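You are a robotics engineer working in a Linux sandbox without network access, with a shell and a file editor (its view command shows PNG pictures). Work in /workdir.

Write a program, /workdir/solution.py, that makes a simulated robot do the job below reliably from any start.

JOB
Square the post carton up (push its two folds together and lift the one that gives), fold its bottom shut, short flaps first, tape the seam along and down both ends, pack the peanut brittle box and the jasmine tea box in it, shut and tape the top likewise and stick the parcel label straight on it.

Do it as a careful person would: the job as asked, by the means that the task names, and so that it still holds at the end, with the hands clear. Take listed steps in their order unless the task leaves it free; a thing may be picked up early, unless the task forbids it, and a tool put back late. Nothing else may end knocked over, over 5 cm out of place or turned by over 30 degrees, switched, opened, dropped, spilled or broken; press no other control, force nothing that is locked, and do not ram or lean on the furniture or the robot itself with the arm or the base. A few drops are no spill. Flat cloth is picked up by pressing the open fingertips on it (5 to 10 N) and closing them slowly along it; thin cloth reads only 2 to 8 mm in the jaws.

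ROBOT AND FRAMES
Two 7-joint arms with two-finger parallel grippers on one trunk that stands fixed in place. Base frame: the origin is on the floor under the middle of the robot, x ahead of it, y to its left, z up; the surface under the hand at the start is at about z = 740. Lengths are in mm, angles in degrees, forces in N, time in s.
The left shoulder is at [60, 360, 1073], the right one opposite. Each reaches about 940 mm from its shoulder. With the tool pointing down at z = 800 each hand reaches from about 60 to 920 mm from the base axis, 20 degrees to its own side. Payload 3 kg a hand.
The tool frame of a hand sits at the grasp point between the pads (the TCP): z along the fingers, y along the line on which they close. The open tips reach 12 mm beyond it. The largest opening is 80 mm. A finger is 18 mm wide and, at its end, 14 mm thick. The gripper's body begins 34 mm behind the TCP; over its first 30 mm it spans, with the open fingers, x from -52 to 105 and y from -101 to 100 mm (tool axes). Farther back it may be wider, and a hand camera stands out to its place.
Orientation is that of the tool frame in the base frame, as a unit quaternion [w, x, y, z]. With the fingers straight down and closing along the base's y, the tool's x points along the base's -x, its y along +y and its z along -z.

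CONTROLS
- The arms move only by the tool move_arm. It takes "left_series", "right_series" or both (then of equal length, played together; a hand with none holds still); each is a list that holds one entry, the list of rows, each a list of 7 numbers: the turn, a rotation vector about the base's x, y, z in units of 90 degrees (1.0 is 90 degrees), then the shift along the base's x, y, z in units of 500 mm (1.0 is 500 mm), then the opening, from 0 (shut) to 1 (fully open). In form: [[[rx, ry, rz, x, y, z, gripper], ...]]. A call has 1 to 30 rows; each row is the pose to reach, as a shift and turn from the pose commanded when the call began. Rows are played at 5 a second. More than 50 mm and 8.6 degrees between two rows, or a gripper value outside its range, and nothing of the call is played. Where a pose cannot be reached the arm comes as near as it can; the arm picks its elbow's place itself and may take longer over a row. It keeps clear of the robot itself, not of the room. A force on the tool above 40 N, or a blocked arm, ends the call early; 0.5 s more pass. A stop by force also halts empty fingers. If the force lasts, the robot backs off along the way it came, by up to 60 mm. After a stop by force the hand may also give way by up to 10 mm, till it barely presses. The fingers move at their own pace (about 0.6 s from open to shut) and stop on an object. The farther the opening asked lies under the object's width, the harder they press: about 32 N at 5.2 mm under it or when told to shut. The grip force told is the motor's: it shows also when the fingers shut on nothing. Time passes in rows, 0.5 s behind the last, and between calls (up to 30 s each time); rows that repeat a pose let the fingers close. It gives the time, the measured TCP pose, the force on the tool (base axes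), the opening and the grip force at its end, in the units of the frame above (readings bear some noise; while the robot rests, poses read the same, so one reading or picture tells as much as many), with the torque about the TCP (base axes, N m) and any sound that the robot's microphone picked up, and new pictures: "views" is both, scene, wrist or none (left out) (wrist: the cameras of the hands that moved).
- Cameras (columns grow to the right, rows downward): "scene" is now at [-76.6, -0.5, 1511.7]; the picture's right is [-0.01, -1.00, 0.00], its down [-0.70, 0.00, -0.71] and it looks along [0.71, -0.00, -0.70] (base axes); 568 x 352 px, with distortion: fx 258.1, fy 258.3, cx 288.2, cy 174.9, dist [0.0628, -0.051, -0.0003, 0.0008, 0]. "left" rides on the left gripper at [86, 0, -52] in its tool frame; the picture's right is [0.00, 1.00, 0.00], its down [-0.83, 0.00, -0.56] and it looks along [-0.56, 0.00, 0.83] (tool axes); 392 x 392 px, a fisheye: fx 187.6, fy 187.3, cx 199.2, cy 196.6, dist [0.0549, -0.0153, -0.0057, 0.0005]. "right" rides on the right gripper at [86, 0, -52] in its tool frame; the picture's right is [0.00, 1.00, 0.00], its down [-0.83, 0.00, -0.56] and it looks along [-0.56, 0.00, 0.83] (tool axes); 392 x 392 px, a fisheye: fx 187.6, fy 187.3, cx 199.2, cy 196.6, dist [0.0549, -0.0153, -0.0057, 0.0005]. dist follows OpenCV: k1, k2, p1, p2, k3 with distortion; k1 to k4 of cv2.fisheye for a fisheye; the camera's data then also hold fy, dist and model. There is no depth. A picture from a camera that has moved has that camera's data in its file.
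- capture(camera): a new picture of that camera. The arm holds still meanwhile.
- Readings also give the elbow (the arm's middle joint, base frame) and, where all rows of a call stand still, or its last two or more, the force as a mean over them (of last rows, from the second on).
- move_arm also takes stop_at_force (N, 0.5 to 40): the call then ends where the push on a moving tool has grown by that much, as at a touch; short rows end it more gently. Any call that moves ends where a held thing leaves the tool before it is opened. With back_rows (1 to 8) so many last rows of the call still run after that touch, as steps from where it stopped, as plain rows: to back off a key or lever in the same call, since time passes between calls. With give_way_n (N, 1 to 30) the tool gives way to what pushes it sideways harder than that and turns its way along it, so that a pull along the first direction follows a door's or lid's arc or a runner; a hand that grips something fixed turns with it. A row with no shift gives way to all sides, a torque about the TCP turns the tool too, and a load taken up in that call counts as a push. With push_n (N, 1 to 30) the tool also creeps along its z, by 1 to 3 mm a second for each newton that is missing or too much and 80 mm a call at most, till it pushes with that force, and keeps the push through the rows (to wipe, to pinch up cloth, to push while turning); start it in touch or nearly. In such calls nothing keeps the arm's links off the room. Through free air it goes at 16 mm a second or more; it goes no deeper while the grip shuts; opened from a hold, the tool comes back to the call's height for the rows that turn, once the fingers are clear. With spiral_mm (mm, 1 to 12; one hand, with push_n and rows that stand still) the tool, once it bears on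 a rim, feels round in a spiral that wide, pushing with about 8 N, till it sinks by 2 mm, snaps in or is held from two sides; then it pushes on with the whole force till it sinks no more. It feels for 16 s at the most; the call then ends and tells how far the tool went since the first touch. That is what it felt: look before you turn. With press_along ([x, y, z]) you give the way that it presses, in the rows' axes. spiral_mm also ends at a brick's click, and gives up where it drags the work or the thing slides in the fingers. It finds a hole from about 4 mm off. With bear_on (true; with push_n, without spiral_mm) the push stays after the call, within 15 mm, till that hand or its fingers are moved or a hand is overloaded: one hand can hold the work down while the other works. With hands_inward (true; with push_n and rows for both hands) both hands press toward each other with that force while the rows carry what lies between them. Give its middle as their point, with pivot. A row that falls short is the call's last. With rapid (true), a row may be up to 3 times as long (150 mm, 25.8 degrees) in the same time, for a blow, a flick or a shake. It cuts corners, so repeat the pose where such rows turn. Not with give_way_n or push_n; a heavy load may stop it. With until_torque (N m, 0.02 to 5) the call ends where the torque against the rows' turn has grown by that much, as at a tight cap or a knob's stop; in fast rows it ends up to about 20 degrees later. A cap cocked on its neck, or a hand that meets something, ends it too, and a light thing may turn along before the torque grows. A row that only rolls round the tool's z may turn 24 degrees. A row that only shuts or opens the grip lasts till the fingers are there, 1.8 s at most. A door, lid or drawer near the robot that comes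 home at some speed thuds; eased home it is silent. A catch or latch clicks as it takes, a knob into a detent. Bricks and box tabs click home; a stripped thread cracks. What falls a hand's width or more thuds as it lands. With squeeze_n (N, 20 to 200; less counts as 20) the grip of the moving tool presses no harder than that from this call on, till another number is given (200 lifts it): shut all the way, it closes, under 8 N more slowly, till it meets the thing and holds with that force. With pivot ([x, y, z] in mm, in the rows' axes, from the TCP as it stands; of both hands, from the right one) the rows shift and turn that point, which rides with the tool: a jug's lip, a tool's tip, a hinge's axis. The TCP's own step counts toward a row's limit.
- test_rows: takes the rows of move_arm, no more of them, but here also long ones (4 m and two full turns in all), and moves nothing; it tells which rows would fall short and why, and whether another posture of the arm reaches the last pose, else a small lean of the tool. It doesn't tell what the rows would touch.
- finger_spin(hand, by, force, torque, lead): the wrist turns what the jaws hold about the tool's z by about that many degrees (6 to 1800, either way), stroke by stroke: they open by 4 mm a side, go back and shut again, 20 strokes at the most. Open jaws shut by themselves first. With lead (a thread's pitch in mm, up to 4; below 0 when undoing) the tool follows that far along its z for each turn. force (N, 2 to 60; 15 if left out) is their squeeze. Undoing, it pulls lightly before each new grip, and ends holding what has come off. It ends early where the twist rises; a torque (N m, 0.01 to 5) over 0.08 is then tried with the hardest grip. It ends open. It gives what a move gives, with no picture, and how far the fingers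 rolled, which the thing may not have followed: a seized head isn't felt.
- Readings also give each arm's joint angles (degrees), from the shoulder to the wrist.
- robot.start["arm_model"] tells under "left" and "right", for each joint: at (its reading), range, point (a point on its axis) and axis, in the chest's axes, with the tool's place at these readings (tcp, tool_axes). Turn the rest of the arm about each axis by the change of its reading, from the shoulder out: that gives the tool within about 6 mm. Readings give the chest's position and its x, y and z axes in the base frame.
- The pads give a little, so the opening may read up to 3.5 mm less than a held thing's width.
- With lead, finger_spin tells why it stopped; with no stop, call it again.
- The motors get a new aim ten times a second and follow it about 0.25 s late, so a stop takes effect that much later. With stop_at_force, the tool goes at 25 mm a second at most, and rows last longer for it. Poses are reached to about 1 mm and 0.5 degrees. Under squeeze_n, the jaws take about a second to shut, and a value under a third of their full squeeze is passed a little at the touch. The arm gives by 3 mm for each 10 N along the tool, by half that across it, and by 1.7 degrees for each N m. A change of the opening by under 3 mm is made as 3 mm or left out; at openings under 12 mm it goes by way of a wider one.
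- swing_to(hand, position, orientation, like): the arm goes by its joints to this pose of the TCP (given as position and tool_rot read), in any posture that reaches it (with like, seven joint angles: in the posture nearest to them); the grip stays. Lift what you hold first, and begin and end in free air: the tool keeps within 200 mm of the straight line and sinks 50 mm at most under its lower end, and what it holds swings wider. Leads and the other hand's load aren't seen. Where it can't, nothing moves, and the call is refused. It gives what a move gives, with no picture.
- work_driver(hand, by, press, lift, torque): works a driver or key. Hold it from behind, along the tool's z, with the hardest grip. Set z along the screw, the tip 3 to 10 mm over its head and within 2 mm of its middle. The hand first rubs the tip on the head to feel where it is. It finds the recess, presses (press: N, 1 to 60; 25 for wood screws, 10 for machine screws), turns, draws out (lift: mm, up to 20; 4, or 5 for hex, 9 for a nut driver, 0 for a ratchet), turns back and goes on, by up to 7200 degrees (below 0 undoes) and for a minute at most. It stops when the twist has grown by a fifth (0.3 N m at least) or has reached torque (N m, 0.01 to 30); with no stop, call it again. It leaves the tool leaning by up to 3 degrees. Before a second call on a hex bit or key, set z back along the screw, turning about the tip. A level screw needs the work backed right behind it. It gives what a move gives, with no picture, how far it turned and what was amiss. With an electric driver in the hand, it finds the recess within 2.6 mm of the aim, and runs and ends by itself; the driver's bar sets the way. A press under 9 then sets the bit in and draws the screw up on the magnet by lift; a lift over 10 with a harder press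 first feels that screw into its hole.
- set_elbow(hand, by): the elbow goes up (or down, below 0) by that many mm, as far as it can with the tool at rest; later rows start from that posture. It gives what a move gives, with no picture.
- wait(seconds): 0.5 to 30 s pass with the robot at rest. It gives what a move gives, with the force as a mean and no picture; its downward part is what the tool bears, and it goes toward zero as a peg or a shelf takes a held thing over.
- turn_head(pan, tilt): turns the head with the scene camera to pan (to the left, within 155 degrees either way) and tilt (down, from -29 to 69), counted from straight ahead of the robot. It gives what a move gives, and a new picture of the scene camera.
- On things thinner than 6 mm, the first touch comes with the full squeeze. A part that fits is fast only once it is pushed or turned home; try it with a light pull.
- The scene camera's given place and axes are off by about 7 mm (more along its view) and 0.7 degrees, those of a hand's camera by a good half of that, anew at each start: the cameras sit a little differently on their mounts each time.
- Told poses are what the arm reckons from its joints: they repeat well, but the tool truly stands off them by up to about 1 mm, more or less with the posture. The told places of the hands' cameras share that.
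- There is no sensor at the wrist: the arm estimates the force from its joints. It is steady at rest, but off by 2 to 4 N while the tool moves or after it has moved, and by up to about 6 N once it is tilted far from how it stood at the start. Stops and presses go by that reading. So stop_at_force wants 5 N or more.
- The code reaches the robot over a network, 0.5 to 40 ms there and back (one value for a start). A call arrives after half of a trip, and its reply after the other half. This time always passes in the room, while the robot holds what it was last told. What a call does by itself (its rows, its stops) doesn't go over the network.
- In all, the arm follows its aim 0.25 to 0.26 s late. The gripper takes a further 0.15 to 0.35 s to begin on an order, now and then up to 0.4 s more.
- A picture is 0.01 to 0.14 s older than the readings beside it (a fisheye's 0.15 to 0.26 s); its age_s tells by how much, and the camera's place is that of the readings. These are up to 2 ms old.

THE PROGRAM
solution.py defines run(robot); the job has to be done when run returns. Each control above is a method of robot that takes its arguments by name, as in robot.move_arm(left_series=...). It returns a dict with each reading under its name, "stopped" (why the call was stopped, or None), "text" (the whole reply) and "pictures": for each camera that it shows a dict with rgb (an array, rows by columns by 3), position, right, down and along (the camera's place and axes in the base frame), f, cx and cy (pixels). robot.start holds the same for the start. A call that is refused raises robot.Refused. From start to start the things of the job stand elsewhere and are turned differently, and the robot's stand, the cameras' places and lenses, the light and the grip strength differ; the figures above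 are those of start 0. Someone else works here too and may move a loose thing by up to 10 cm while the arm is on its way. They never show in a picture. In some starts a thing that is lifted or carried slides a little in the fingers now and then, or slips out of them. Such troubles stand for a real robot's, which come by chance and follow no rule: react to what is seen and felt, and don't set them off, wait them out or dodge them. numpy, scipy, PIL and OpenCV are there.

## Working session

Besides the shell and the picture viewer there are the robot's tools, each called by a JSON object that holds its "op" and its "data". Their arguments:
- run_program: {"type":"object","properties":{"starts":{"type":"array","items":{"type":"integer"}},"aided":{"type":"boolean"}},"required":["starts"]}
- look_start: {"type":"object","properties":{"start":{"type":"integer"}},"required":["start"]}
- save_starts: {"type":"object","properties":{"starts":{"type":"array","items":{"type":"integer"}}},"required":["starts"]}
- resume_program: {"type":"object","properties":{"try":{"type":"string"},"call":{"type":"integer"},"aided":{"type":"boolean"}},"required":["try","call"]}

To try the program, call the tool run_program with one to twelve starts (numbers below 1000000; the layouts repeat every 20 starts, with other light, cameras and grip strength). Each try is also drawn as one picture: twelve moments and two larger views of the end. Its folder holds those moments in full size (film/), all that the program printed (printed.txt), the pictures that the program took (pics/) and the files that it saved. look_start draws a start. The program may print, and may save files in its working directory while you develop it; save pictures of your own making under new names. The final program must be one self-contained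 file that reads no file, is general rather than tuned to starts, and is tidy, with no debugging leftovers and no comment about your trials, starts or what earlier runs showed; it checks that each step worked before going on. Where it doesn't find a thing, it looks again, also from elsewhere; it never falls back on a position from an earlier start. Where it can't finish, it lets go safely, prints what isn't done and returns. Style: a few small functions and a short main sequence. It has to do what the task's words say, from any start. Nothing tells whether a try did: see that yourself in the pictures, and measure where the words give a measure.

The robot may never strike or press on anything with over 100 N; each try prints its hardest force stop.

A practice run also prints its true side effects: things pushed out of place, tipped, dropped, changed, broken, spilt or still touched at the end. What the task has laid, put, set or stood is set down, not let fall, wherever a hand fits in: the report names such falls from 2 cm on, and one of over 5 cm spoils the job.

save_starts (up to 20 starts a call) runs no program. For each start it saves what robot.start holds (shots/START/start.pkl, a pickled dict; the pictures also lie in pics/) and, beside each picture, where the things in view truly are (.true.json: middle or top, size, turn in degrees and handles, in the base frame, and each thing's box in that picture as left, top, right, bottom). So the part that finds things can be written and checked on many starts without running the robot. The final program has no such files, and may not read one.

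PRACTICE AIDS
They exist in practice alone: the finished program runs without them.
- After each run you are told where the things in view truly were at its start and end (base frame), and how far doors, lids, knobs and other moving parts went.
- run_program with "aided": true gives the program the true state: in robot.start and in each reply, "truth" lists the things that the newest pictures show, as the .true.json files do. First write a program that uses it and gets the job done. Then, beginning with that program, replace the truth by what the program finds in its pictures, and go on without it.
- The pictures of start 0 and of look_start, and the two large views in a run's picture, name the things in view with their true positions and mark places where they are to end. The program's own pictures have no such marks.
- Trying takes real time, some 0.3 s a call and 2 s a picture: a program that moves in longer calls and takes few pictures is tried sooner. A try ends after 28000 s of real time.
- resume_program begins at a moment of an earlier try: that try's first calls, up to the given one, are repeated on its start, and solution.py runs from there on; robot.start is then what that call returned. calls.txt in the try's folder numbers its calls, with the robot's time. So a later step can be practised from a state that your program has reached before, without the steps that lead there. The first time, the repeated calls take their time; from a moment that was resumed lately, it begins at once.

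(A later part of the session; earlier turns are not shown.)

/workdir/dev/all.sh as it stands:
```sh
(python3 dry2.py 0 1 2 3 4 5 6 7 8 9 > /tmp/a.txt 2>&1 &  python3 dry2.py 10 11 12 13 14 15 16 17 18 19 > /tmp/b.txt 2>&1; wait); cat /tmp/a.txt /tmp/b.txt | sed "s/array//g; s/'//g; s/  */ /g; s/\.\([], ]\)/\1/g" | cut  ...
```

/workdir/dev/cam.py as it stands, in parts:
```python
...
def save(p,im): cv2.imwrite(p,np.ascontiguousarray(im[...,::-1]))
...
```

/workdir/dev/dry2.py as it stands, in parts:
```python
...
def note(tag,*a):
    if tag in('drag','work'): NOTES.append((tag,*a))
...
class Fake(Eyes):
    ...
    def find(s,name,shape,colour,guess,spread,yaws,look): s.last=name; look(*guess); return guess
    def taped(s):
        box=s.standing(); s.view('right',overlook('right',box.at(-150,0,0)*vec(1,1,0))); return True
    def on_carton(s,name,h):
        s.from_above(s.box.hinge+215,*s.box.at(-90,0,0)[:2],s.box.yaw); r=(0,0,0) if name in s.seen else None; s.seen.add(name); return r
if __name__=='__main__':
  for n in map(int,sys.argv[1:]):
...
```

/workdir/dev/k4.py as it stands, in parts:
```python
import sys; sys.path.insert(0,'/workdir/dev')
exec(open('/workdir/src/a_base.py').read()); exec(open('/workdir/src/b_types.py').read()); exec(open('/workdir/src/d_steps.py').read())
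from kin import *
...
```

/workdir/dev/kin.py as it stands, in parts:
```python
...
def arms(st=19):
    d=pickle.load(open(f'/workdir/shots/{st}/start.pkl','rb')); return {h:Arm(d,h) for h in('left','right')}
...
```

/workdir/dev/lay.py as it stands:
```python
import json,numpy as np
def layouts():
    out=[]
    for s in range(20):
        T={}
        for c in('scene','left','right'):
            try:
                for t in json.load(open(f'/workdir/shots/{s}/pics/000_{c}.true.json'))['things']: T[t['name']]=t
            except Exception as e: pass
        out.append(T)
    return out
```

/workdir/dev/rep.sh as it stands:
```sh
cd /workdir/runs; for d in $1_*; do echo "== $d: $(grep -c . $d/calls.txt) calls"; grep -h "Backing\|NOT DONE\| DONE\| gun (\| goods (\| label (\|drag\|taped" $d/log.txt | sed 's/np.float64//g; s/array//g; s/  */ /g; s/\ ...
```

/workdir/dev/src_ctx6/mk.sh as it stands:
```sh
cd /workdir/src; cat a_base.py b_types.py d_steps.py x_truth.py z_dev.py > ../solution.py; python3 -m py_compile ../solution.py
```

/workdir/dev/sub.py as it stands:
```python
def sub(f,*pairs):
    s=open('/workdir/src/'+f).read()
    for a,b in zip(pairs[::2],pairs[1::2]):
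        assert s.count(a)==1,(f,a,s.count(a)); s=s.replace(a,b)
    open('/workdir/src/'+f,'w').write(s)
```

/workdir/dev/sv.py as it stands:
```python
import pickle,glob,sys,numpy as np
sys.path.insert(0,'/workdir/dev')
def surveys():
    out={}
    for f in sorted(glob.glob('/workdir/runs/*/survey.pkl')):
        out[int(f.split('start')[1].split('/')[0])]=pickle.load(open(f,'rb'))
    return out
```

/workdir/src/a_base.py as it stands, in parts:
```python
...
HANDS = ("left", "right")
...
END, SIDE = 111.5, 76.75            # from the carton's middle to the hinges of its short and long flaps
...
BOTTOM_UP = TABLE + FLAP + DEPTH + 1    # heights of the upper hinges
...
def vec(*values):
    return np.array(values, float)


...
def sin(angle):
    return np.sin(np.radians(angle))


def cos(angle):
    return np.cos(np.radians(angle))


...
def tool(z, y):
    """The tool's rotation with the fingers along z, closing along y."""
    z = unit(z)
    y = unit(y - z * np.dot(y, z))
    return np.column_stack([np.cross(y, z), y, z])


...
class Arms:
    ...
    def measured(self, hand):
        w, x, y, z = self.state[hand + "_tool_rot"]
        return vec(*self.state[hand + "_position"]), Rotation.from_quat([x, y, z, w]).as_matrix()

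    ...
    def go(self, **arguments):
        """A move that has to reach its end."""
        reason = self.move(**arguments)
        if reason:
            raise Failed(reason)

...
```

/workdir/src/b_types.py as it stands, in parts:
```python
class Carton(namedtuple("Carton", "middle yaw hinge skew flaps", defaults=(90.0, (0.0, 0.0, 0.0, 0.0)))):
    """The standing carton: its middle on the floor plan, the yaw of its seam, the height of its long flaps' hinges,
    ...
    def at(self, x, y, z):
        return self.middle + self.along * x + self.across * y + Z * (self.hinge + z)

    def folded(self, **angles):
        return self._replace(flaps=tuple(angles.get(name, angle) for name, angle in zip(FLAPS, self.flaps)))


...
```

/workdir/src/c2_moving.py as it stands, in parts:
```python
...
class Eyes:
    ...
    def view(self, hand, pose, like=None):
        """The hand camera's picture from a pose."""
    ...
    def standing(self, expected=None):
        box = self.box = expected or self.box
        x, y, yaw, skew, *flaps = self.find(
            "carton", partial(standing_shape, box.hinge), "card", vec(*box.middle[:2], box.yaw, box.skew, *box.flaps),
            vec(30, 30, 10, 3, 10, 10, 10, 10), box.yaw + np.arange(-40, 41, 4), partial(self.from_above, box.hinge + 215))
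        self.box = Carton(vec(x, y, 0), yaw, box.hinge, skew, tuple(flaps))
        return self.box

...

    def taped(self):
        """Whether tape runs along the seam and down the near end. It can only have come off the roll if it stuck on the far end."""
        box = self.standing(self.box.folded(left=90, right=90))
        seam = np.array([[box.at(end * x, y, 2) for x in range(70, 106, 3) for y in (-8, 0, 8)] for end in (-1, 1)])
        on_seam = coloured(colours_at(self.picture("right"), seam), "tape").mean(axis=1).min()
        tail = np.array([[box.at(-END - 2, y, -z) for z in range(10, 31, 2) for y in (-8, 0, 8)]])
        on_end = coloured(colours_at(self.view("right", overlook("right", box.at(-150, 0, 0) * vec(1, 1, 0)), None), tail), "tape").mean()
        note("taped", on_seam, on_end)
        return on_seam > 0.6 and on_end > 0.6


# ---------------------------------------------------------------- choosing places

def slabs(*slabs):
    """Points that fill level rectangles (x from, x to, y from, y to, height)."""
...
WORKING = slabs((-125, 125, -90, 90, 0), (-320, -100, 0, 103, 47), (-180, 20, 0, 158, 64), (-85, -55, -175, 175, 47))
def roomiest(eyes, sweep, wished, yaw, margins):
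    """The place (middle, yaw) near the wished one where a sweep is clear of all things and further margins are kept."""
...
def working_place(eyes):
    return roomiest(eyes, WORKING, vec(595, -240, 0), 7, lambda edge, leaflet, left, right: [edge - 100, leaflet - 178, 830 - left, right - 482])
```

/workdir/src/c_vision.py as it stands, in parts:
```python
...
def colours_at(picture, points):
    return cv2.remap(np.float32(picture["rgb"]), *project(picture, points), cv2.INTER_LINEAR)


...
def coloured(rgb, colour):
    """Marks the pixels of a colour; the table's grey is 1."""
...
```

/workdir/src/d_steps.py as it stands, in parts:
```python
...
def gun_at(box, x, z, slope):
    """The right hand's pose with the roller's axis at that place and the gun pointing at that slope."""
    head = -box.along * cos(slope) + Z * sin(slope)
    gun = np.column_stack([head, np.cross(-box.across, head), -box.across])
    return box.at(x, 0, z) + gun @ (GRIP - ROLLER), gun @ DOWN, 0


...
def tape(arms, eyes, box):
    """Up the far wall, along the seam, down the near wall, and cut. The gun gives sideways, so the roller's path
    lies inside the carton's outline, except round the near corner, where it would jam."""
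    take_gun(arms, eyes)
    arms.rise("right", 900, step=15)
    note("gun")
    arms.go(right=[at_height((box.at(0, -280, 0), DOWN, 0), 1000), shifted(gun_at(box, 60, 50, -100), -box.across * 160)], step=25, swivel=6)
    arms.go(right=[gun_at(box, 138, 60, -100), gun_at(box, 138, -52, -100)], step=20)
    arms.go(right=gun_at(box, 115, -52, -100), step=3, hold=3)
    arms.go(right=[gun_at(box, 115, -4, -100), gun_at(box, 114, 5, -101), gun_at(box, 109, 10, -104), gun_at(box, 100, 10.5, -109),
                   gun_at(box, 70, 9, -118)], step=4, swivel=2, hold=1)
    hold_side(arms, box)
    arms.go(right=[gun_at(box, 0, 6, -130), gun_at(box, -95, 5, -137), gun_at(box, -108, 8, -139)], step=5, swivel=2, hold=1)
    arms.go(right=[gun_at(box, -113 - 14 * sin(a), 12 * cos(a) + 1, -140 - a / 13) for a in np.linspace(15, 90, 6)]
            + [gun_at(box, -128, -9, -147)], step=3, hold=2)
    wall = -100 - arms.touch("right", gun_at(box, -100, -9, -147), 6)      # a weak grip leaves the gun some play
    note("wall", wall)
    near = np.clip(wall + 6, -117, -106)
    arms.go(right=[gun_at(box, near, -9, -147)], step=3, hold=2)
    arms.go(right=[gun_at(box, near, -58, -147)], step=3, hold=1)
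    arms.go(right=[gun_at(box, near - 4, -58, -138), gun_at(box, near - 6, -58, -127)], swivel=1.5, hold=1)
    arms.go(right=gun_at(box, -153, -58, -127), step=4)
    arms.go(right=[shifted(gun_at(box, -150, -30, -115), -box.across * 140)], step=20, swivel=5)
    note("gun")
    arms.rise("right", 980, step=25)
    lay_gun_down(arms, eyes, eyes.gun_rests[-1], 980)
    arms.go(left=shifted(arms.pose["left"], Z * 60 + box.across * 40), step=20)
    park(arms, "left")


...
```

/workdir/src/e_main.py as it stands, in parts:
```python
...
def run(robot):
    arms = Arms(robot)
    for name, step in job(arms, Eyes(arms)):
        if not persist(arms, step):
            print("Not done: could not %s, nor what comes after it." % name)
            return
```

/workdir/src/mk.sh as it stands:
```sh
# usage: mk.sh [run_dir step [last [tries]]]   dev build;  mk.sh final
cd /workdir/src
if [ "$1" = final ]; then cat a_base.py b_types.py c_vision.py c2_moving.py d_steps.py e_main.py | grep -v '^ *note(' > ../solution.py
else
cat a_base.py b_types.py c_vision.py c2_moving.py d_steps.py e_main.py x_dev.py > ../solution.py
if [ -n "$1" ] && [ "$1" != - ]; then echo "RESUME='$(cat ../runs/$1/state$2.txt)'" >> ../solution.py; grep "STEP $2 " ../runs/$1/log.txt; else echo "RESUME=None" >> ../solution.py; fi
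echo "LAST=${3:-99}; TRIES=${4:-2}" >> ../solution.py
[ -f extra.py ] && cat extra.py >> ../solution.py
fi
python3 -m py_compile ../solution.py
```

```bash
cd /workdir/dev; python3 - <<'E'
from sub import sub
s=open('/workdir/src/c2_moving.py').read()
old=s[s.index('    def taped(self):'):s.index('# ---------------------------------------------------------------- choosing places')]
sub('c2_moving.py',old,'''    def taped(self):
        """Whether tape runs along the seam and down both ends."""
        box = self.standing(self.box.folded(left=90, right=90))
        for end in -1, 1:
            picture = self.view("right", (box.at(end * 130, 0, 200), tool(-Z, -end * box.across), 80))
            seam = [box.at(end * x, y, 2) for x in range(70, 103, 3) for y in (-8, 0, 8)]
            tail = [box.at(end * (END + 2), y, -z) for z in range(14, 35, 2) for y in (-8, 0, 8)]
            note("taped", end, coloured(colours_at(picture, np.array([seam, tail])), "tape").mean(axis=1))
            if coloured(colours_at(picture, np.array([seam, tail])), "tape").mean(axis=1).min() < 0.6:
                return False
        return True


''')
sub('c2_moving.py','''    return roomiest(eyes, WORKING, vec(595, -240, 0), 7, lambda edge, leaflet, left, right: [edge - 100, leaflet - 178, 830 - left, right - 482])
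''','''    middle, yaw = roomiest(eyes, WORKING, vec(595, -240, 0), 7, lambda edge, leaflet, left, right: [edge - 100, leaflet - 178, 830 - left, right - 482])
    return middle, yaw + np.clip((585 - middle[0]) / 8, 0, 6)       # near the robot, the right elbow needs the seam turned
''')
s=open('/workdir/src/d_steps.py').read()
old=s[s.index('    arms.go(right=[gun_at(box, -113 - 14 * sin(a)'):s.index('    arms.go(right=gun_at(box, -153')]
sub('d_steps.py',old,'''    arms.go(right=[gun_at(box, -113 - 14 * sin(a), 12 * cos(a) + 1, -140 - a / 3) for a in np.linspace(15, 90, 6)]
            + [gun_at(box, -128, -9, -178), gun_at(box, -119, -9, -178)], step=3, swivel=2, hold=2)
    arms.go(right=gun_at(box, -114, -56, -168), step=3, hold=1)
    arms.go(right=[gun_at(box, -118, -57, -138), gun_at(box, -120, -57, -127)], swivel=2, hold=1)
''','''The gun gives sideways, so the roller's path
    lies inside the carton's outline, except round the near corner, where it would jam."""''','''The gun gives sideways, so the roller's path
    lies inside the carton's outline, except round the near corner, where it would jam. The gun points straight at the
    near wall, or the push would twist it in the jaws."""''')
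E
cat > ../src/extra.py <<'E'
def job(arms,eyes):
    def exp():
        arms.pose={h:(*arms.measured(h),80) for h in HANDS}
        eyes.box=Carton(vec(558,-220,0),10,BOTTOM_UP,90,(90,)*4)
        eyes.taped()
    for k in range(5): yield 'a',None
    yield 'exp',exp
E
cd ../src; sh mk.sh 077_start21 5 99 1; tail -1 ../runs/080_start21/calls.txt
```

```text
#115 STEP 5 shut and tape the bottom
278 574.5 s capture
```

{"op": "resume_program", "data": {"try": "080_start21", "call": 278}}

```text
start 21: the program ran to its end; ended at 589 s after 10 calls; force stops 0; side effects: pc brittle broken; picture: runs/083_start21/film.png
truly, at the start (base frame, mm): post carton middle [507.0, -301.0, 742.0], turned -95.0 degrees; peanut brittle box middle [493.0, -20.0, 758.0], turned -157.0 degrees; post carton inside top [463.0, -297.0, 818.0], turned -95.0 degrees; jasmine tea box middle [443.0, 147.0, 760.0], turned -24.0 degrees; parcel label middle [639.0, 0.0, 815.0], turned -73.0 degrees; post carton back top flap middle [584.0, -458.0, 751.0], turned to 0.0 degrees (shut 90.0, open 0.0); post carton back wall middle [495.0, -450.0, 751.0], turned to 178.0 degrees (shut 90.0, open 0.0); post carton front top flap middle [596.0, -308.0, 742.0], turned to 0.0 degrees (shut 90.0, open 0.0); post carton left top flap middle [595.0, -273.0, 748.0], turned to 0.0 degrees (shut 90.0, open 0.0); post carton left wall middle [510.0, -266.0, 748.0], turned to 2.0 degrees (shut 90.0, open 0.0); post carton back bottom flap middle [407.0, -443.0, 751.0], turned to 0.0 degrees (shut 90.0, open 0.0); post carton front bottom flap middle [419.0, -294.0, 742.0], turned to 0.0 degrees (shut 90.0, open 0.0); post carton left bottom flap middle [426.0, -259.0, 748.0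], turned to 0.0 degrees (shut 90.0, open 0.0); leaflet middle [825.0, -314.0, 873.0], turned -109.0 degrees; label feeder middle [664.0, 8.0, 777.0], turned -73.0 degrees; red tape gun middle [641.0, -651.0, 769.0], turned -6.0 degrees
truly, at the end (base frame, mm): peanut brittle box middle [439.0, 41.0, 758.0], turned 159.0 degrees; post carton inside top [561.0, -224.0, 911.0], turned 14.0 degrees; jasmine tea box middle [443.0, 147.0, 760.0], turned -24.0 degrees; parcel label middle [639.0, 0.0, 815.0], turned -73.0 degrees; post carton right bottom flap middle [633.0, -207.0, 913.0], turned to 90.0 degrees (shut 90.0, open 0.0); post carton back bottom flap middle [552.0, -187.0, 917.0], turned to 90.3 degrees (shut 90.0, open 0.0); post carton front bottom flap middle [571.0, -262.0, 917.0], turned to 90.2 degrees (shut 90.0, open 0.0); post carton right wall middle [670.0, -197.0, 866.0], turned to 89.8 degrees (shut 90.0, open 0.0); post carton left bottom flap middle [490.0, -242.0, 913.0], turned to 90.0 degrees (shut 90.0, open 0.0); post carton back wall middle [543.0, -150.0, 866.0], turned to 90.2 degrees (shut 90.0, open 0.0); post carton right top flap middle [670.0, -198.0, 782.0], turned to 0.0 degrees (shut 90.0, open 0.0); leaflet middle [831.0, -312.0, 873.0], turned -108.0 degrees; post carton left wall middle [453.0, -251.0, 866.0], turned to 89.8 degrees (shut 90.0, open 0.0); post carton back top flap middle [543.0, -150.0, 778.0], turned to 1.1 degrees (shut 90.0, open 0.0); label feeder middle [664.0, 8.0, 777.0], turned -73.0 degrees; post carton left top flap middle [453.0, -251.0, 782.0], turned to 0.0 degrees (shut 90.0, open 0.0)
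truly, parts that move: post carton back top flap turns from 90 (shut) to 0 (open) degrees: 0 at the start, 0 to 1.1 on the way, 1.1 at the end; post carton back wall turns from 90 (shut) to 0 (open) degrees: 178 at the start, 90.2 to 178 on the way, 90.2 at the end; post carton front top flap turns from 90 (shut) to 0 (open) degrees: 0 at the start, 0 to 0 on the way, 0 at the end; post carton left top flap turns from 90 (shut) to 0 (open) degrees: 0 at the start, 0 to 0 on the way, 0 at the end; post carton left wall turns from 90 (shut) to 0 (open) degrees: 2 at the start, 2 to 89.8 on the way, 89.8 at the end; post carton back bottom flap turns from 90 (shut) to 0 (open) degrees: 0 at the start, 0 to 90.3 on the way, 90.3 at the end; post carton front bottom flap turns from 90 (shut) to 0 (open) degrees: 0 at the start, 0 to 90.3 on the way, 90.2 at the end; post carton left bottom flap turns from 90 (shut) to 0 (open) degrees: 0 at the start, 0 to 90 on the way, 90 at the end
#125 DONE 589.5
```

```bash
cd /workdir/runs; cat 083_start21/log.txt | cut -c1-200; cat > ../dev/last.py <<'E'
import sys,glob
from PIL import Image
# last.py N run...: the last N pictures of each run
n=int(sys.argv[1]); fs=[f for d in sys.argv[2:] for f in sorted(glob.glob('/workdir/runs/'+d+'/pics/*.png'))[-n:]]
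c=min(len(fs),4); w=1280//c; o=Image.new('RGB',(1280,w*((len(fs)+c-1)//c)))
for k,f in enumerate(fs): o.paste(Image.open(f).convert('RGB').resize((w,w),Image.LANCZOS).point(lambda v:min(255,v*1.4)),(w*(k%c),w*(k//c)))
o.save('/tmp/m.png')
E
python3 ../dev/last.py 2 083_start21
```

```text
#115 STEP 5 exp
#119   see card fish [ 561.8 -223.1   14.    89.9   90.    90.    86.3   87.4] 0.83 []
#122 taped -1 [1. 1.]
#125 taped 1 [1. 1.]
#125 DONE 589.5
```

View /tmp/m.png

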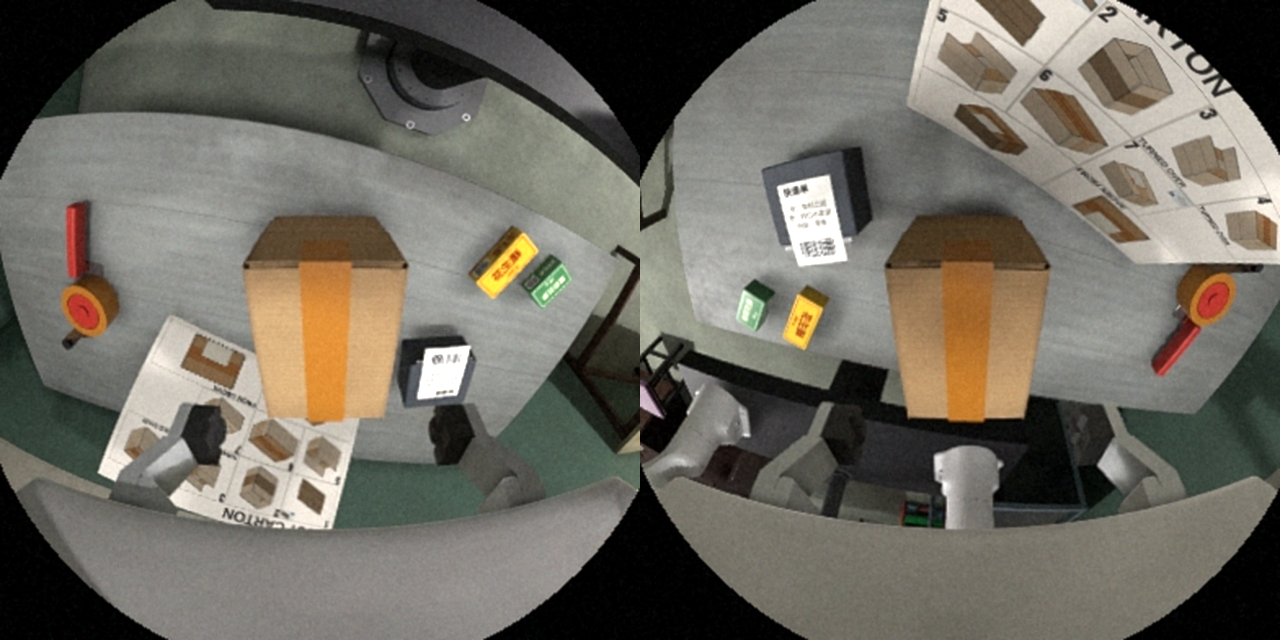

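```bash
cd /workdir/dev; rm ../src/extra.py; python3 - <<'E'
s=open('dry2.py').read()
a=s.index("    def taped(s):"); b=s.index("    def on_carton(s")
s=s[:a]+"""    def taped(s):
        box=s.standing()
        for end in -1,1: s.view('right',(box.at(end * 130, 0, 200), tool(-Z, -end * box.across), 80))
        return True
"""+s[b:]
open('dry2.py','w').write(s)
E
sh all.sh | sed 's/sw [a-z_<]*: \(via\|(([0-9, ]*), ([0-9, ]*))\),\? \?//g'
```

```text
0 [ 580 -260] gun [ 716 -524] 5 [ 595 -240] pea jas {sw pack<<module>: ((259, 246), (96, 62)), }
1 [ 550 -300] gun [ 641 -651] -6 [ 545 -230] pea {sw pack<<module>: ((102, 58), (105, 57)), overbend_shortR J7: 2, tapeR gap: 1}
2 [ 580 -290] gun [ 601 -636] 10 [ 595 -240] {sw pack<<module>: via}
3 [ 590 -280] gun [ 639 -573] 0 [ 595 -240] {sw pack<<module>: via, }
4 [ 480 -200] gun [ 538 -517] 21 [ 595 -240] {sw pack<<module>: via}
5 [ 600 -280] gun [ 703 -572] 6 [ 595 -240] {sw pack<<module>: via, }
6 [ 550 -290] gun [ 701 -674] 29 [ 595 -240] pea {}
7 [ 600 -290] gun [ 705 -451] 7 [ 595 -240] {sw pack<<module>: via, }
8 [ 600 -290] gun [ 729 -556] -2 [ 595 -240] {sw pack<<module>: ((225, 220), (137, 95)), packL J7: 0}
9 [ 570 -280] gun [ 499 -435] -6 [ 535 -220] {slideL gap: 0, sw pack<<module>: ((105, 64), (107, 63)), overbend_shortR J7: 0, overbend_shortR gap: -2, }
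10 [ 570 -270] gun [ 613 -559] 0 [ 595 -240] pea {sw pack<<module>: via}
11 [ 640 -290] gun [ 680 -620] 10 [ 595 -240] {sw pack<<module>: via}
12 [ 530 -280] gun [ 682 -541] 23 [ 595 -240] {}
13 [ 600 -310] gun [ 614 -665] 27 [ 595 -240] pea {sw pack<<module>: via}
14 [ 580 -320] gun [ 601 -686] 10 [ 595 -240] {packL J7: 4, sw pack<<module>: via}
15 [ 590 -300] gun [ 630 -636] 4 [ 595 -240] pea {sw pack<<module>: via}
16 [ 600 -290] gun [ 701 -586] 10 [ 595 -240] pea {sw pack<<module>: via}
17 [ 580 -310] gun [ 725 -693] 12 [ 595 -240] pea jas {make_roomL J7: 1, sw pack<<module>: via}
18 [ 640 -220] gun [ 529 -521] 5 [ 595 -240] jas {make_roomL err: (8, 486, 14, 9, 10, 160, -26, 5, 119), }
19 [ 600 -290] gun [ 651 -636] 10 [ 595 -240] pea {make_roomL gap: 2, sw pack<<module>: via}
```

```bash
cd /workdir/src; sh mk.sh
```

```text
(no output)
```

{"op": "run_program", "data": {"starts": [21,29,37,38], "aided": true}}

```text
start 21: the program ran to its end; ended at 98 s after 69 calls; force stops 0; side effects: none; picture: runs/084_start21/film.png
truly, at the start (base frame, mm): post carton middle [507.0, -301.0, 742.0], turned -95.0 degrees; peanut brittle box middle [493.0, -20.0, 758.0], turned -157.0 degrees; post carton inside top [463.0, -297.0, 818.0], turned -95.0 degrees; jasmine tea box middle [443.0, 147.0, 760.0], turned -24.0 degrees; parcel label middle [639.0, 0.0, 815.0], turned -73.0 degrees; post carton back top flap middle [584.0, -458.0, 751.0], turned to 0.0 degrees (shut 90.0, open 0.0); post carton back wall middle [495.0, -450.0, 751.0], turned to 178.0 degrees (shut 90.0, open 0.0); post carton front top flap middle [596.0, -308.0, 742.0], turned to 0.0 degrees (shut 90.0, open 0.0); post carton left top flap middle [595.0,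 -273.0, 748.0], turned to 0.0 degrees (shut 90.0, open 0.0); post carton left wall middle [510.0, -266.0, 748.0], turned to 2.0 degrees (shut 90.0, open 0.0); post carton back bottom flap middle [407.0, -443.0, 751.0], turned to 0.0 degrees (shut 90.0, open 0.0); post carton front bottom flap middle [419.0, -294.0, 742.0], turned to 0.0 degrees (shut 90.0, open 0.0); post carton left bottom flap middle [426.0, -259.0, 748.0], turned to 0.0 degrees (shut 90.0, open 0.0); leaflet middle [825.0, -314.0, 873.0], turned -109.0 degrees; label feeder middle [664.0, 8.0, 777.0], turned -73.0 degrees; red tape gun middle [641.0, -651.0, 769.0], turned -6.0 degrees
truly, at the end (base frame, mm): post carton middle [507.0, -301.0, 742.0], turned -95.0 degrees; peanut brittle box middle [492.0, -19.0, 758.0], turned -156.0 degrees; post carton inside top [463.0, -297.0, 818.0], turned -95.0 degrees; jasmine tea box middle [443.0, 147.0, 760.0], turned -24.0 degrees; parcel label middle [639.0, 0.0, 815.0], turned -73.0 degrees; post carton back bottom flap middle [407.0, -443.0, 751.0], turned to 0.0 degrees (shut 90.0, open 0.0); post carton back wall middle [495.0, -450.0, 751.0], turned to 178.0 degrees (shut 90.0, open 0.0); post carton back top flap middle [584.0, -458.0, 751.0], turned to 0.0 degrees (shut 90.0, open 0.0)
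truly, parts that move: post carton back top flap turns from 90 (shut) to 0 (open) degrees: 0 at the start, 0 to 0 on the way, 0 at the end; post carton back wall turns from 90 (shut) to 0 (open) degrees: 178 at the start, 178 to 178 on the way, 178 at the end; post carton front top flap turns from 90 (shut) to 0 (open) degrees: 0 at the start, 0 to 0 on the way, 0 at the end; post carton left top flap turns from 90 (shut) to 0 (open) degrees: 0 at the start, 0 to 0 on the way, 0 at the end; post carton left wall turns from 90 (shut) to 0 (open) degrees: 2 at the start, 2 to 2 on the way, 2 at the end; post carton back bottom flap turns from 90 (shut) to 0 (open) degrees: 0 at the start, 0 to 0 on the way, 0 at the end; post carton front bottom flap turns from 90 (shut) to 0 (open) degrees: 0 at the start, 0 to 0 on the way, 0 at the end; post carton left bottom flap turns from 90 (shut) to 0 (open) degrees: 0 at the start, 0 to 0 on the way, 0 at the end
#48 Backing off: the peanut brittle box is not between the fingers
#65 Backing off: the peanut brittle box is not between the fingers
#69 NOT DONE make room round the boxes

start 29: the program ran to its end; ended at 567 s after 271 calls; force stops 0; side effects: none; picture: runs/084_start29/film.png
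truly, at the start (base frame, mm): post carton middle [569.0, -109.0, 742.0], turned -100.0 degrees; peanut brittle box middle [418.0, 150.0, 758.0], turned 177.0 degrees; post carton inside top [525.0, -101.0, 818.0], turned -100.0 degrees; jasmine tea box middle [503.0, 292.0, 760.0], turned -157.0 degrees; parcel label middle [584.0, 135.0, 815.0], turned -94.0 degrees; post carton back top flap middle [630.0, -273.0, 751.0], turned to 0.0 degrees (shut 90.0, open 0.0); post carton back wall middle [542.0, -257.0, 751.0], turned to 178.0 degrees (shut 90.0, open 0.0); post carton back bottom flap middle [455.0, -241.0, 751.0], turned to 0.0 degrees (shut 90.0, open 0.0); post carton front top flap middle [656.0, -125.0, 742.0], turned to 0.0 degrees (shut 90.0, open 0.0); leaflet middle [824.0, -150.0, 873.0], turned -92.0 degrees; post carton left top flap middle [659.0, -90.0, 748.0], turned to 0.0 degrees (shut 90.0, open 0.0); post carton left wall middle [575.0, -75.0, 748.0], turned to 2.0 degrees (shut 90.0, open 0.0); red tape gun middle [499.0, -435.0, 769.0], turned -6.0 degrees; post carton front bottom flap middle [482.0, -93.0, 742.0], turned to 0.0 degrees (shut 90.0, open 0.0); post carton left bottom flap middle [492.0, -59.0, 748.0], turned to 0.0 degrees (shut 90.0, open 0.0); label feeder middle [610.0, 133.0, 777.0], turned -94.0 degrees
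truly, at the end (base frame, mm): post carton middle [579.0, -301.0, 866.0], turned 18.0 degrees; peanut brittle box middle [418.0, 150.0, 758.0], turned 177.0 degrees; post carton inside top [555.0, -228.0, 911.0], turned 18.0 degrees; jasmine tea box middle [503.0, 292.0, 760.0], turned -157.0 degrees; parcel label middle [584.0, 135.0, 815.0], turned -94.0 degrees; red tape gun middle [500.0, -606.0, 769.0], turned -6.0 degrees; post carton left bottom flap middle [485.0, -251.0, 913.0], turned to 90.0 degrees (shut 90.0, open 0.0); post carton left wall middle [449.0, -262.0, 866.0], turned to 89.9 degrees (shut 90.0, open 0.0); post carton front bottom flap middle [567.0, -265.0, 917.0], turned to 90.1 degrees (shut 90.0, open 0.0)
truly, parts that move: post carton back top flap turns from 90 (shut) to 0 (open) degrees: 0 at the start, -1.6 to 10.4 on the way, 0.9 at the end; post carton back wall turns from 90 (shut) to 0 (open) degrees: 178 at the start, 47.1 to 178 on the way, 90.1 at the end; post carton back bottom flap turns from 90 (shut) to 0 (open) degrees: 0 at the start, -2.1 to 90.3 on the way, 90.3 at the end; post carton front top flap turns from 90 (shut) to 0 (open) degrees: 0 at the start, -0.2 to 3 on the way, 0.7 at the end; post carton left top flap turns from 90 (shut) to 0 (open) degrees: 0 at the start, 0 to 0 on the way, 0 at the end; post carton left wall turns from 90 (shut) to 0 (open) degrees: 2 at the start, 2 to 132.9 on the way, 89.9 at the end; post carton front bottom flap turns from 90 (shut) to 0 (open) degrees: 0 at the start, -1.5 to 90.3 on the way, 90.1 at the end; post carton left bottom flap turns from 90 (shut) to 0 (open) degrees: 0 at the start, 0 to 123.7 on the way, 90 at the end
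#211 Backing off: the tape has not taken
#269 Backing off: the tape has not taken
#271 NOT DONE shut and tape the bottom

start 37: the program ran to its end; ended at 731 s after 346 calls; force stops 0; side effects: none; picture: runs/084_start37/film.png
truly, at the start (base frame, mm): peanut brittle box middle [529.0, -88.0, 758.0], turned -25.0 degrees; post carton inside top [523.0, -316.0, 818.0], turned -92.0 degrees; jasmine tea box middle [524.0, 17.0, 760.0], turned -83.0 degrees; parcel label middle [662.0, 17.0, 815.0], turned -69.0 degrees; post carton back bottom flap middle [473.0, -464.0, 751.0], turned to 0.0 degrees (shut 90.0, open 0.0); post carton front bottom flap middle [479.0, -314.0, 742.0], turned to 0.0 degrees (shut 90.0, open 0.0); post carton left bottom flap middle [484.0, -279.0, 748.0], turned to 0.0 degrees (shut 90.0, open 0.0); post carton back wall middle [562.0, -467.0, 751.0], turned to 178.0 degrees (shut 90.0, open 0.0); post carton left wall middle [569.0, -283.0, 748.0], turned to 2.0 degrees (shut 90.0, open 0.0); post carton back top flap middle [651.0, -471.0, 751.0], turned to 0.0 degrees (shut 90.0, open 0.0); post carton front top flap middle [657.0, -321.0, 742.0], turned to 0.0 degrees (shut 90.0, open 0.0); post carton left top flap middle [654.0, -286.0, 748.0], turned to 0.0 degrees (shut 90.0, open 0.0); label feeder middle [686.0, 26.0, 777.0], turned -69.0 degrees
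truly, at the end (base frame, mm): post carton middle [593.0, -317.0, 792.0], turned 177.0 degrees; peanut brittle box middle [596.0, -239.0, 762.0], turned -92.0 degrees; jasmine tea box middle [669.0, 186.0, 760.0], turned -82.0 degrees; parcel label middle [664.0, 23.0, 815.0], turned -74.0 degrees; post carton front top flap middle [592.0, -336.0, 876.0], turned to -30.4 degrees (shut 90.0, open 0.0); post carton right top flap middle [484.0, -235.0, 877.0], turned to 0.0 degrees (shut 90.0, open 0.0)
truly, parts that move: post carton back bottom flap turns from 90 (shut) to 0 (open) degrees: 0 at the start, -2.1 to 90.3 on the way, 90.1 at the end; post carton front bottom flap turns from 90 (shut) to 0 (open) degrees: 0 at the start, -1.5 to 90.3 on the way, 90.1 at the end; post carton left bottom flap turns from 90 (shut) to 0 (open) degrees: 0 at the start, 0 to 119.3 on the way, 89.8 at the end; post carton back wall turns from 90 (shut) to 0 (open) degrees: 178 at the start, 47.1 to 178 on the way, 90.4 at the end; post carton left wall turns from 90 (shut) to 0 (open) degrees: 2 at the start, 2 to 132.9 on the way, 89.6 at the end; post carton back top flap turns from 90 (shut) to 0 (open) degrees: 0 at the start, -61.9 to 2.7 on the way, -30.2 at the end; post carton front top flap turns from 90 (shut) to 0 (open) degrees: 0 at the start, -62.6 to 4.3 on the way, -30.4 at the end; post carton left top flap turns from 90 (shut) to 0 (open) degrees: 0 at the start, 0 to 0 on the way, 0 at the end
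#321 Backing off: the jasmine tea box is not between the fingers
#342 Backing off: the jasmine tea box is not between the fingers
#346 NOT DONE pack the jasmine tea box

start 38: the program ran to its end; ended at 609 s after 303 calls; force stops 0; side effects: none; picture: runs/084_start38/film.png
truly, at the start (base frame, mm): post carton middle [620.0, -100.0, 742.0], turned -96.0 degrees; peanut brittle box middle [409.0, 51.0, 758.0], turned 112.0 degrees; post carton inside top [575.0, -95.0, 818.0], turned -96.0 degrees; jasmine tea box middle [398.0, 187.0, 760.0], turned -109.0 degrees; parcel label middle [532.0, 170.0, 815.0], turned -65.0 degrees; label feeder middle [555.0, 181.0, 777.0], turned -65.0 degrees; post carton back bottom flap middle [516.0, -240.0, 751.0], turned to 0.0 degrees (shut 90.0, open 0.0); post carton back wall middle [605.0, -249.0, 751.0], turned to 178.0 degrees (shut 90.0, open 0.0); post carton front bottom flap middle [531.0, -91.0, 742.0], turned to 0.0 degrees (shut 90.0, open 0.0); post carton left bottom flap middle [539.0, -56.0, 748.0], turned to 0.0 degrees (shut 90.0, open 0.0); post carton left wall middle [623.0, -65.0, 748.0], turned to 2.0 degrees (shut 90.0, open 0.0); post carton back top flap middle [693.0, -258.0, 751.0], turned to 0.0 degrees (shut 90.0, open 0.0); post carton front top flap middle [708.0, -109.0, 742.0], turned to 0.0 degrees (shut 90.0, open 0.0); post carton left top flap middle [708.0, -73.0, 748.0], turned to 0.0 degrees (shut 90.0, open 0.0); red tape gun middle [528.0, -521.0, 769.0], turned 5.0 degrees; leaflet middle [910.0, -151.0, 873.0], turned -91.0 degrees
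truly, at the end (base frame, mm): post carton middle [591.0, -317.0, 792.0], turned 176.0 degrees; peanut brittle box middle [474.0, 79.0, 758.0], turned 113.0 degrees; jasmine tea box middle [410.0, 296.0, 760.0], turned -108.0 degrees; parcel label middle [532.0, 170.0, 815.0], turned -65.0 degrees; post carton front top flap middle [589.0, -336.0, 876.0], turned to -30.0 degrees (shut 90.0, open 0.0); red tape gun middle [529.0, -522.0, 769.0], turned 4.0 degrees; label feeder middle [555.0, 181.0, 777.0], turned -65.0 degrees; post carton right top flap middle [484.0, -233.0, 877.0], turned to 0.4 degrees (shut 90.0, open 0.0)
truly, parts that move: post carton back bottom flap turns from 90 (shut) to 0 (open) degrees: 0 at the start, -2.1 to 90.3 on the way, 90.1 at the end; post carton back wall turns from 90 (shut) to 0 (open) degrees: 178 at the start, 47.4 to 178 on the way, 90.1 at the end; post carton front bottom flap turns from 90 (shut) to 0 (open) degrees: 0 at the start, -1.5 to 90.3 on the way, 90.1 at the end; post carton left bottom flap turns from 90 (shut) to 0 (open) degrees: 0 at the start, 0 to 121.5 on the way, 89.8 at the end; post carton left wall turns from 90 (shut) to 0 (open) degrees: 2 at the start, 2 to 132.6 on the way, 89.9 at the end; post carton back top flap turns from 90 (shut) to 0 (open) degrees: 0 at the start, -61.8 to 2 on the way, -30.1 at the end; post carton front top flap turns from 90 (shut) to 0 (open) degrees: 0 at the start, -61.9 to 3 on the way, -30 at the end; post carton left top flap turns from 90 (shut) to 0 (open) degrees: 0 at the start, 0 to 0 on the way, 0 at the end
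#280 Backing off: the peanut brittle box is not between the fingers
#299 Backing off: stopped in row 6 (left hand): the force on the tool changed by as much as was asked; the commanded pose now lies on the row's line, as far along as the tool got
#303 NOT DONE pack the peanut brittle box
```

```bash
cd /workdir/runs; sh ../dev/rep.sh 084; sed -n '/^4[4-9] /p' 084_start21/joints.txt | cut -d R -f1 | cut -c1-200;  sed -n '/^31[6-9] /p;/^32[01] /p' 084_start37/joints.txt | cut -d R -f1; grep "^#2[6-9][0-9]" 084_start38/log.txt | cut -c1-160; sed -n '/^27[5-9] /p;/^28[0-9] /p;/^29[0-9] /p' 084_start38/joints.txt | cut -d R -f1
```

```text
== 084_start21: 69 calls
#42 drag pea [-53.1 59.6 0. ] -45.0 [ 0. 0. 773.] [ 0. -1.] 20;#48 Backing off: the peanut brittle box is not between the fingers;#59 drag pea [-53.5 58.8 0. ] -45.0 [ 0. 0. 773.] [ 0. -1.] 20;#65 Backing off: the peanut brittle box is not between the fingers;#69 NOT DONE make room round the boxes;
== 084_start29: 271 calls
#176 gun (([-33.1, 17.7, 1.1]), 1) 21.8 20.8;#196 gun (([-43.9, 16.3, 2.2]), 93) 22.6 21.3;#211 taped -1 [0. 0.];#211 Backing off: the tape has not taken;#234 gun (([-32.4, 17. , -0.5]), 1) 21.8 21.0;#254 gun (([-33.1, 17.1, -0.4]), 91) 21.8 21.3;#269 taped -1 [1. 0.5];#269 Backing off: the tape has not taken;#271 NOT DONE shut and tape the bottom;
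== 084_start37: 346 calls
#35 drag pea [ -0. 232. 0.] 0.0 [ 15. -6.9 773. ] [-0.1 -1. ] 18.8;#41 goods (([-21.2, 1.2, 9.6]), 0) 50.4 12.8;#52 drag jas [138.6 172.5 0. ] 0.0 [ -3.5 23.7 777. ] [-0.1 -1. ] 13.4;#58 goods (([19. , 2. , 22.5]), 0) 48.4 12.1;#194 gun (([-31. , 16.9, -0.4]), 0) 21.8 44.0;#215 gun (([-30.9, 17.7, -0. ]), 90) 21.8 43.7;#230 taped -1 [1. 1.];#233 taped 1 [1. 1.];#294 goods (([-10.3, 0.3, 14.5]), 0) 49.7 8.1;#298 goods (([-9.9, 0.1, 14.2]), 0) 49.7 7.9;#321 Backing off: the jasmine tea box is not between the fingers;#342 Backing off: the jasmine tea box is not between the fingers;#346 NOT DONE pack the jasmine tea box;
== 084_start38: 303 calls
#37 drag jas [ 11.4 108.7 0. ] 0.0 [-10.5 -31.9 777. ] [-0.1 -1. ] 14.7;#43 goods (([-34.7, 1.2, 17.4]), 0) 49.1 7.2;#179 gun (([-31.8, 17.3, 0.4]), 0) 21.8 23.6;#200 gun (([-33.3, 17. , 0.1]), 90) 21.8 23.6;#215 taped -1 [1. 0.8];#218 taped 1 [1. 1.];#280 Backing off: the peanut brittle box is not between the fingers;#299 Backing off: stopped in row 6 (left hand): the force on the tool changed by as much as was asked; the commanded pose now lies on the row's line, ;#303 NOT DONE pack the peanut brittle box;
44 swing_to L [42, 9, -1, 118, 0, 51, 64] [493, -19, 990] F[1, 0, 0] w72.0 
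45 move_arm L [42, 29, 0, 121, 0, 29, 64] [492, -20, 808] F[0, 0, 0] w72.0 
46 move_arm L [42, 34, 0, 120, 0, 25, 64] [492, -20, 772] F[0, 0, 1] w72.0 
47 move_arm L [42, 34, 0, 120, 0, 26, 64] [492, -20, 772] F[0, 0, 2] w50.3 
48 move_arm L [42, 34, 0, 120, 0, 26, 64] [492, -20, 772] F[0, 0, 1] w72.3 
49 wait L [42, 34, 0, 120, 0, 26, 64] [492, -20, 772] F[0, 0, 1] w72.3 
316 move_arm L [7, 11, 9, 113, -2, 57, 1] [623, 198, 1005] F[0, -1, 0] w69.7 
317 swing_to L [7, 16, 5, 111, 23, 47, 96] [667, 183, 990] F[-1, 0, -2] w69.7 
318 move_arm L [6, 34, 8, 112, 30, 28, 85] [669, 183, 814] F[0, 0, 0] w69.7 
319 move_arm L [5, 39, 9, 110, 31, 25, 83] [668, 183, 779] F[-1, 0, -1] w69.7 
320 move_arm L [5, 39, 9, 110, 31, 25, 83] [668, 183, 779] F[0, 0, -1] w47.5 
321 move_arm L [5, 39, 9, 110, 31, 25, 83] [668, 183, 778] F[-1, 0, -1] w69.5 
#265   see card fish [ 595.5 -240.3   -3.7   90.   -30.8  -30.7    0.2   -0.1] 1.00 [[595.0, -240.0, 176.0], -30, -30, 0, 0]
#265 STEP 9 pack the peanut brittle box
#267   see card fish [ 595.4 -240.4   -3.6   90.   -31.1  -30.9    0.4   -0.2] 1.00 [[595.0, -240.0, 176.0], -30, -30, 0, 0]
#269   see yellow fish [ 453.  -225.8   85.4] 0.43 [409.  51. 112.]
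#274   see yellow fish [410.   49.5 112.4] 1.00 [409.  51. 112.]
#280 Backing off: the peanut brittle box is not between the fingers
#287   see card fish [ 595.4 -240.2   -3.7   90.1  -30.8  -31.3    0.3   -0.3] 1.00 [[595.0, -240.0, 176.0], -30, -30, 0, 0]
#289   see yellow fish [ 461.9 -261.9   49. ] 0.17 [409.  51. 113.]
#295   see yellow fish [409.9  50.  112.5] 1.00 [409.  51. 113.]
#299 Backing off: stopped in row 6 (left hand): the force on the tool changed by as much as was asked; the commanded pose now lies on the row's line, as far alo
275 move_arm L [35, -16, 6, 146, 2, 51, -1] [375, 80, 1005] F[0, 1, 0] w71.8 
276 swing_to L [36, 2, 7, 126, -8, 70, -19] [408, 51, 990] F[0, 1, 1] w71.8 
277 move_arm L [36, 22, 6, 130, -14, 47, -12] [409, 52, 809] F[-1, 2, 1] w71.8 
278 move_arm L [36, 27, 6, 129, -15, 43, -11] [409, 53, 775] F[-1, 0, 1] w71.8 
279 move_arm L [36, 27, 6, 129, -15, 43, -11] [408, 53, 775] F[-1, 0, 1] w50.3 
280 move_arm L [36, 27, 6, 129, -15, 43, -11] [408, 53, 775] F[0, 0, 1] w72.5 
281 wait L [36, 27, 6, 129, -15, 43, -11] [408, 53, 775] F[0, 0, 1] w72.5 
282 move_arm L [36, 23, 7, 127, -13, 48, -12] [414, 40, 812] F[0, 1, 1] w72.5 
283 move_arm L [34, -1, 10, 115, -7, 84, -20] [413, 40, 1090] F[-1, 0, 0] w72.5 
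284 swing_to L [2, -43, 2, 150, 2, 73, 3] [379, 330, 1120] F[0, 0, 0] w72.5 
285 swing_to L [2, -43, 2, 150, 2, 73, 3] [379, 330, 1120] F[0, 1, 0] w72.5 
286 move_arm L [2, -43, 2, 150, 2, 73, 3] [379, 330, 1120] F[0, 1, 0] w72.5 
288 move_arm L [2, -43, 2, 150, 2, 73, 3] [379, 330, 1120] F[-1, 1, 1] w72.5 
290 move_arm L [2, -43, 2, 150, 2, 73, 3] [380, 330, 1120] F[-1, 1, 1] w72.5 
291 swing_to L [2, -43, 2, 150, 2, 73, 3] [379, 330, 1120] F[0, 0, 0] w72.5 
292 move_arm L [2, -43, 2, 150, 2, 73, 3] [379, 330, 1120] F[0, 1, 0] w80.0 
293 swing_to L [35, -15, 6, 145, 1, 52, -1] [375, 79, 1005] F[-1, 1, 1] w80.0 
294 move_arm L [35, -16, 6, 146, 2, 51, -2] [375, 79, 1005] F[0, 0, 0] w80.0 
296 move_arm L [35, -16, 6, 146, 2, 51, -2] [375, 79, 1005] F[0, 0, 0] w72.2 
297 swing_to L [36, 2, 7, 126, -8, 70, -18] [408, 52, 990] F[-1, 0, 1] w72.2 
298 move_arm L [36, 22, 6, 129, -14, 47, -12] [408, 52, 810] F[0, 0, 0] w72.2 
299 move_arm L [36, 25, 6, 129, -15, 45, -11] [408, 52, 789] F[-1, 1, 1] w72.2 
```

```bash
cd /workdir/runs; grep "^#1[0-9][0-9]\|^#2" 084_start29/log.txt | cut -c1-160;  sed -n '/^17[0-9] /p;/^18[0-9] /p;/^19[0-9] /p' 084_start29/joints.txt | sed 's/ L .* R / /' | cut -c1-150; ls 084_start29/pics | grep png | tail -12
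```

```text
#106   see card fish [ 531.1 -219.6   13.    82.     0.5   -0.5   -0.4  -13.5] 0.88 [[522.0, -222.0, 13.0], 0, 0, 0, 0]
#106 STEP 5 shut and tape the bottom
#108   see card fish [ 531.6 -219.5   13.    82.1    0.5   -0.3   -0.5    0.3] 0.93 [[522.0, -222.0, 13.0], 0, 0, 0, 0]
#115   see card fish [ 530.1 -219.6   12.    86.9   -0.3   -1.1   57.1    0.5] 0.94 [[527.0, -220.0, 12.0], 0, -2, 47, 0]
#122   see card fish [ 530.8 -220.7   11.5   87.1    0.1   -2.    50.7   51. ] 0.99 [[528.0, -222.0, 12.0], 0, -1, 47, 47]
#129   see card fish [ 532.5 -220.3   11.3   87.5   -0.1   -1.9   72.1   51.5] 0.99 [[531.0, -222.0, 11.0], 0, -2, 66, 47]
#136   see card fish [ 531.6 -220.8   11.3   87.5    0.1   -1.9   74.7   67.7] 0.99 [[530.0, -222.0, 11.0], 0, -2, 66, 65]
#138   see card fish [ 531.9 -220.8   11.3   87.6    0.1   -2.    71.7   67.9] 0.99 [[530.0, -222.0, 11.0], 0, -2, 66, 65]
#151   see card fish [ 536.5 -217.2   10.3   87.5   43.    -0.9   93.    97.4] 0.97 [[534.0, -217.0, 10.0], 44, -1, 84, 89]
#158   see card fish [ 532.9 -217.    10.    89.4   37.9   42.8   95.6   96.9] 0.98 [[533.0, -218.0, 10.0], 38, 43, 87, 86]
#166   see card fish [ 532.9 -217.5    9.5   90.2   90.    90.    89.6   85.3] 0.95 [[534.0, -218.0, 10.0], 90, 90, 90, 90]
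#170   see gun fish [ 499.1 -606.4   -6.7] 0.90 [ 499. -606.   -6.]
#176 gun (array([-33.1,  17.7,   1.1]), 1) 21.8 20.8
#196 gun (array([-43.9,  16.3,   2.2]), 93) 22.6 21.3
#208   see card fish [ 549.5 -229.9   16.6   89.8   51.5   52.8   90.6   92.2] 0.90 [[551.0, -230.0, 17.0], 52, 52, 87, 87]
#211 taped -1 [0. 0.]
#211 Backing off: the tape has not taken
#216   see card fish [ 550.  -229.9   16.5   90.1   51.6   51.4   93.1   94.7] 0.93 [[551.0, -230.0, 17.0], 52, 52, 87, 87]
#224   see card fish [ 549.8 -229.4   16.3   90.1   90.    90.    88.2   86.3] 0.93 [[551.0, -230.0, 17.0], 90, 90, 90, 90]
#228   see gun fish [ 511.2 -607.5   -6.7] 0.86 [ 511. -607.   -6.]
#234 gun (array([-32.4,  17. ,  -0.5]), 1) 21.8 21.0
#254 gun (array([-33.1,  17.1,  -0.4]), 91) 21.8 21.3
#266   see card fish [ 554.4 -227.8   17.5   90.1   86.2   89.1   84.9   83.9] 0.81 [[555.0, -228.0, 18.0], 90, 90, 90, 90]
#269 taped -1 [1.  0.5]
#269 Backing off: the tape has not taken
#271 NOT DONE shut and tape the bottom
171 move_arm [-32, 17, 0, 140, 0, 22, -26] [464, -619, 818] F[-1, 0, 0] w49.5  
172 move_arm [-32, 25, 0, 139, 0, 15, -26] [464, -618, 769] F[0, 0, 1] w49.5  
173 move_arm [-32, 25, 0, 139, 0, 15, -26] [464, -619, 769] F[0, 0, 2] w21.8  
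174 move_arm [-32, 18, 0, 140, 0, 21, -25] [464, -619, 809] F[-2, -1, -4] w21.8  
175 move_arm [-32, 5, 0, 140, 0, 34, -25] [464, -618, 899] F[-1, 0, -5] w21.8  
177 move_arm [-30, 23, 9, 98, 69, 114, 44] [621, -364, 1144] F[-1, 0, -4] w21.8  
178 move_arm [-17, 34, 15, 98, 74, 95, 38] [671, -193, 1042] F[0, 0, -5] w21.8  
179 move_arm [-18, 30, 15, 103, 74, 95, 35] [650, -198, 1042] F[5, 1, -5] w22.2  
180 move_arm [-21, 16, 16, 115, 76, 99, 26] [591, -207, 1103] F[1, 0, 3] w22.2  
181 move_arm [-23, 10, 15, 124, 75, 100, 15] [550, -214, 1097] F[2, 0, 3] w22.2  
182 move_arm [-23, 10, 15, 124, 75, 100, 15] [550, -214, 1097] F[0, 0, 6] w22.2  
183 move_arm [-23, 10, 15, 124, 75, 100, 15] [550, -214, 1097] F[0, 0, 6] w22.2  
184 swing_to [-23, 10, 15, 124, 75, 100, 15] [550, -214, 1097] F[0, 0, 5] w22.2  
185 move_arm [-23, 10, 15, 124, 75, 100, 15] [550, -214, 1097] F[0, 0, 5] w22.2  
186 move_arm [-23, 10, 15, 124, 75, 100, 15] [550, -214, 1097] F[0, 0, 5] w22.2  
187 move_arm [-23, 10, 15, 124, 75, 100, 15] [550, -214, 1097] F[1, 0, 5] w22.2  
188 move_arm [-26, -7, 10, 148, 70, 106, -7] [409, -238, 1074] F[2, 1, 0] w23.0  
189 move_arm [-31, -19, 8, 162, 63, 110, -17] [318, -253, 1065] F[1, 0, 0] w22.6  
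190 move_arm [-32, -17, 3, 170, 54, 107, -48] [259, -263, 1013] F[6, 1, -1] w29.2  
191 move_arm [-30, -2, 1, 169, 52, 97, -77] [244, -265, 947] F[-1, 0, -5] w28.5  
192 move_arm [-29, 3, 2, 166, 54, 95, -70] [259, -263, 930] F[0, 0, -4] w28.1  
193 move_arm [-26, -8, 5, 159, 63, 104, -11] [336, -250, 1019] F[-8, 0, -4] w25.7  
194 move_arm [-27, -12, 4, 164, 60, 105, -13] [305, -255, 1018] F[0, 0, -4] w23.8  
195 move_arm [-34, 0, -4, 142, 48, 117, 2] [365, -387, 1059] F[0, 0, -3] w22.6  
197 move_arm [-30, -4, -1, 138, 0, 46, -25] [464, -618, 980] F[-3, 1, -2] w21.8  
198 move_arm [-34, 22, 1, 140, -2, 16, -24] [464, -618, 783] F[-2, -1, 0] w21.8  
199 move_arm [-34, 25, 1, 139, -2, 15, -24] [464, -619, 769] F[0, 0, 0] w21.8 stopped in row 7 (right hand): the force on the tool changed 
203_right.png
210_right.png
233_right.png
246_right.png
249_right.png
255_right.png
263_right.png
268_right.png
274_right.png
297_right.png
309_right.png
313_right.png
```

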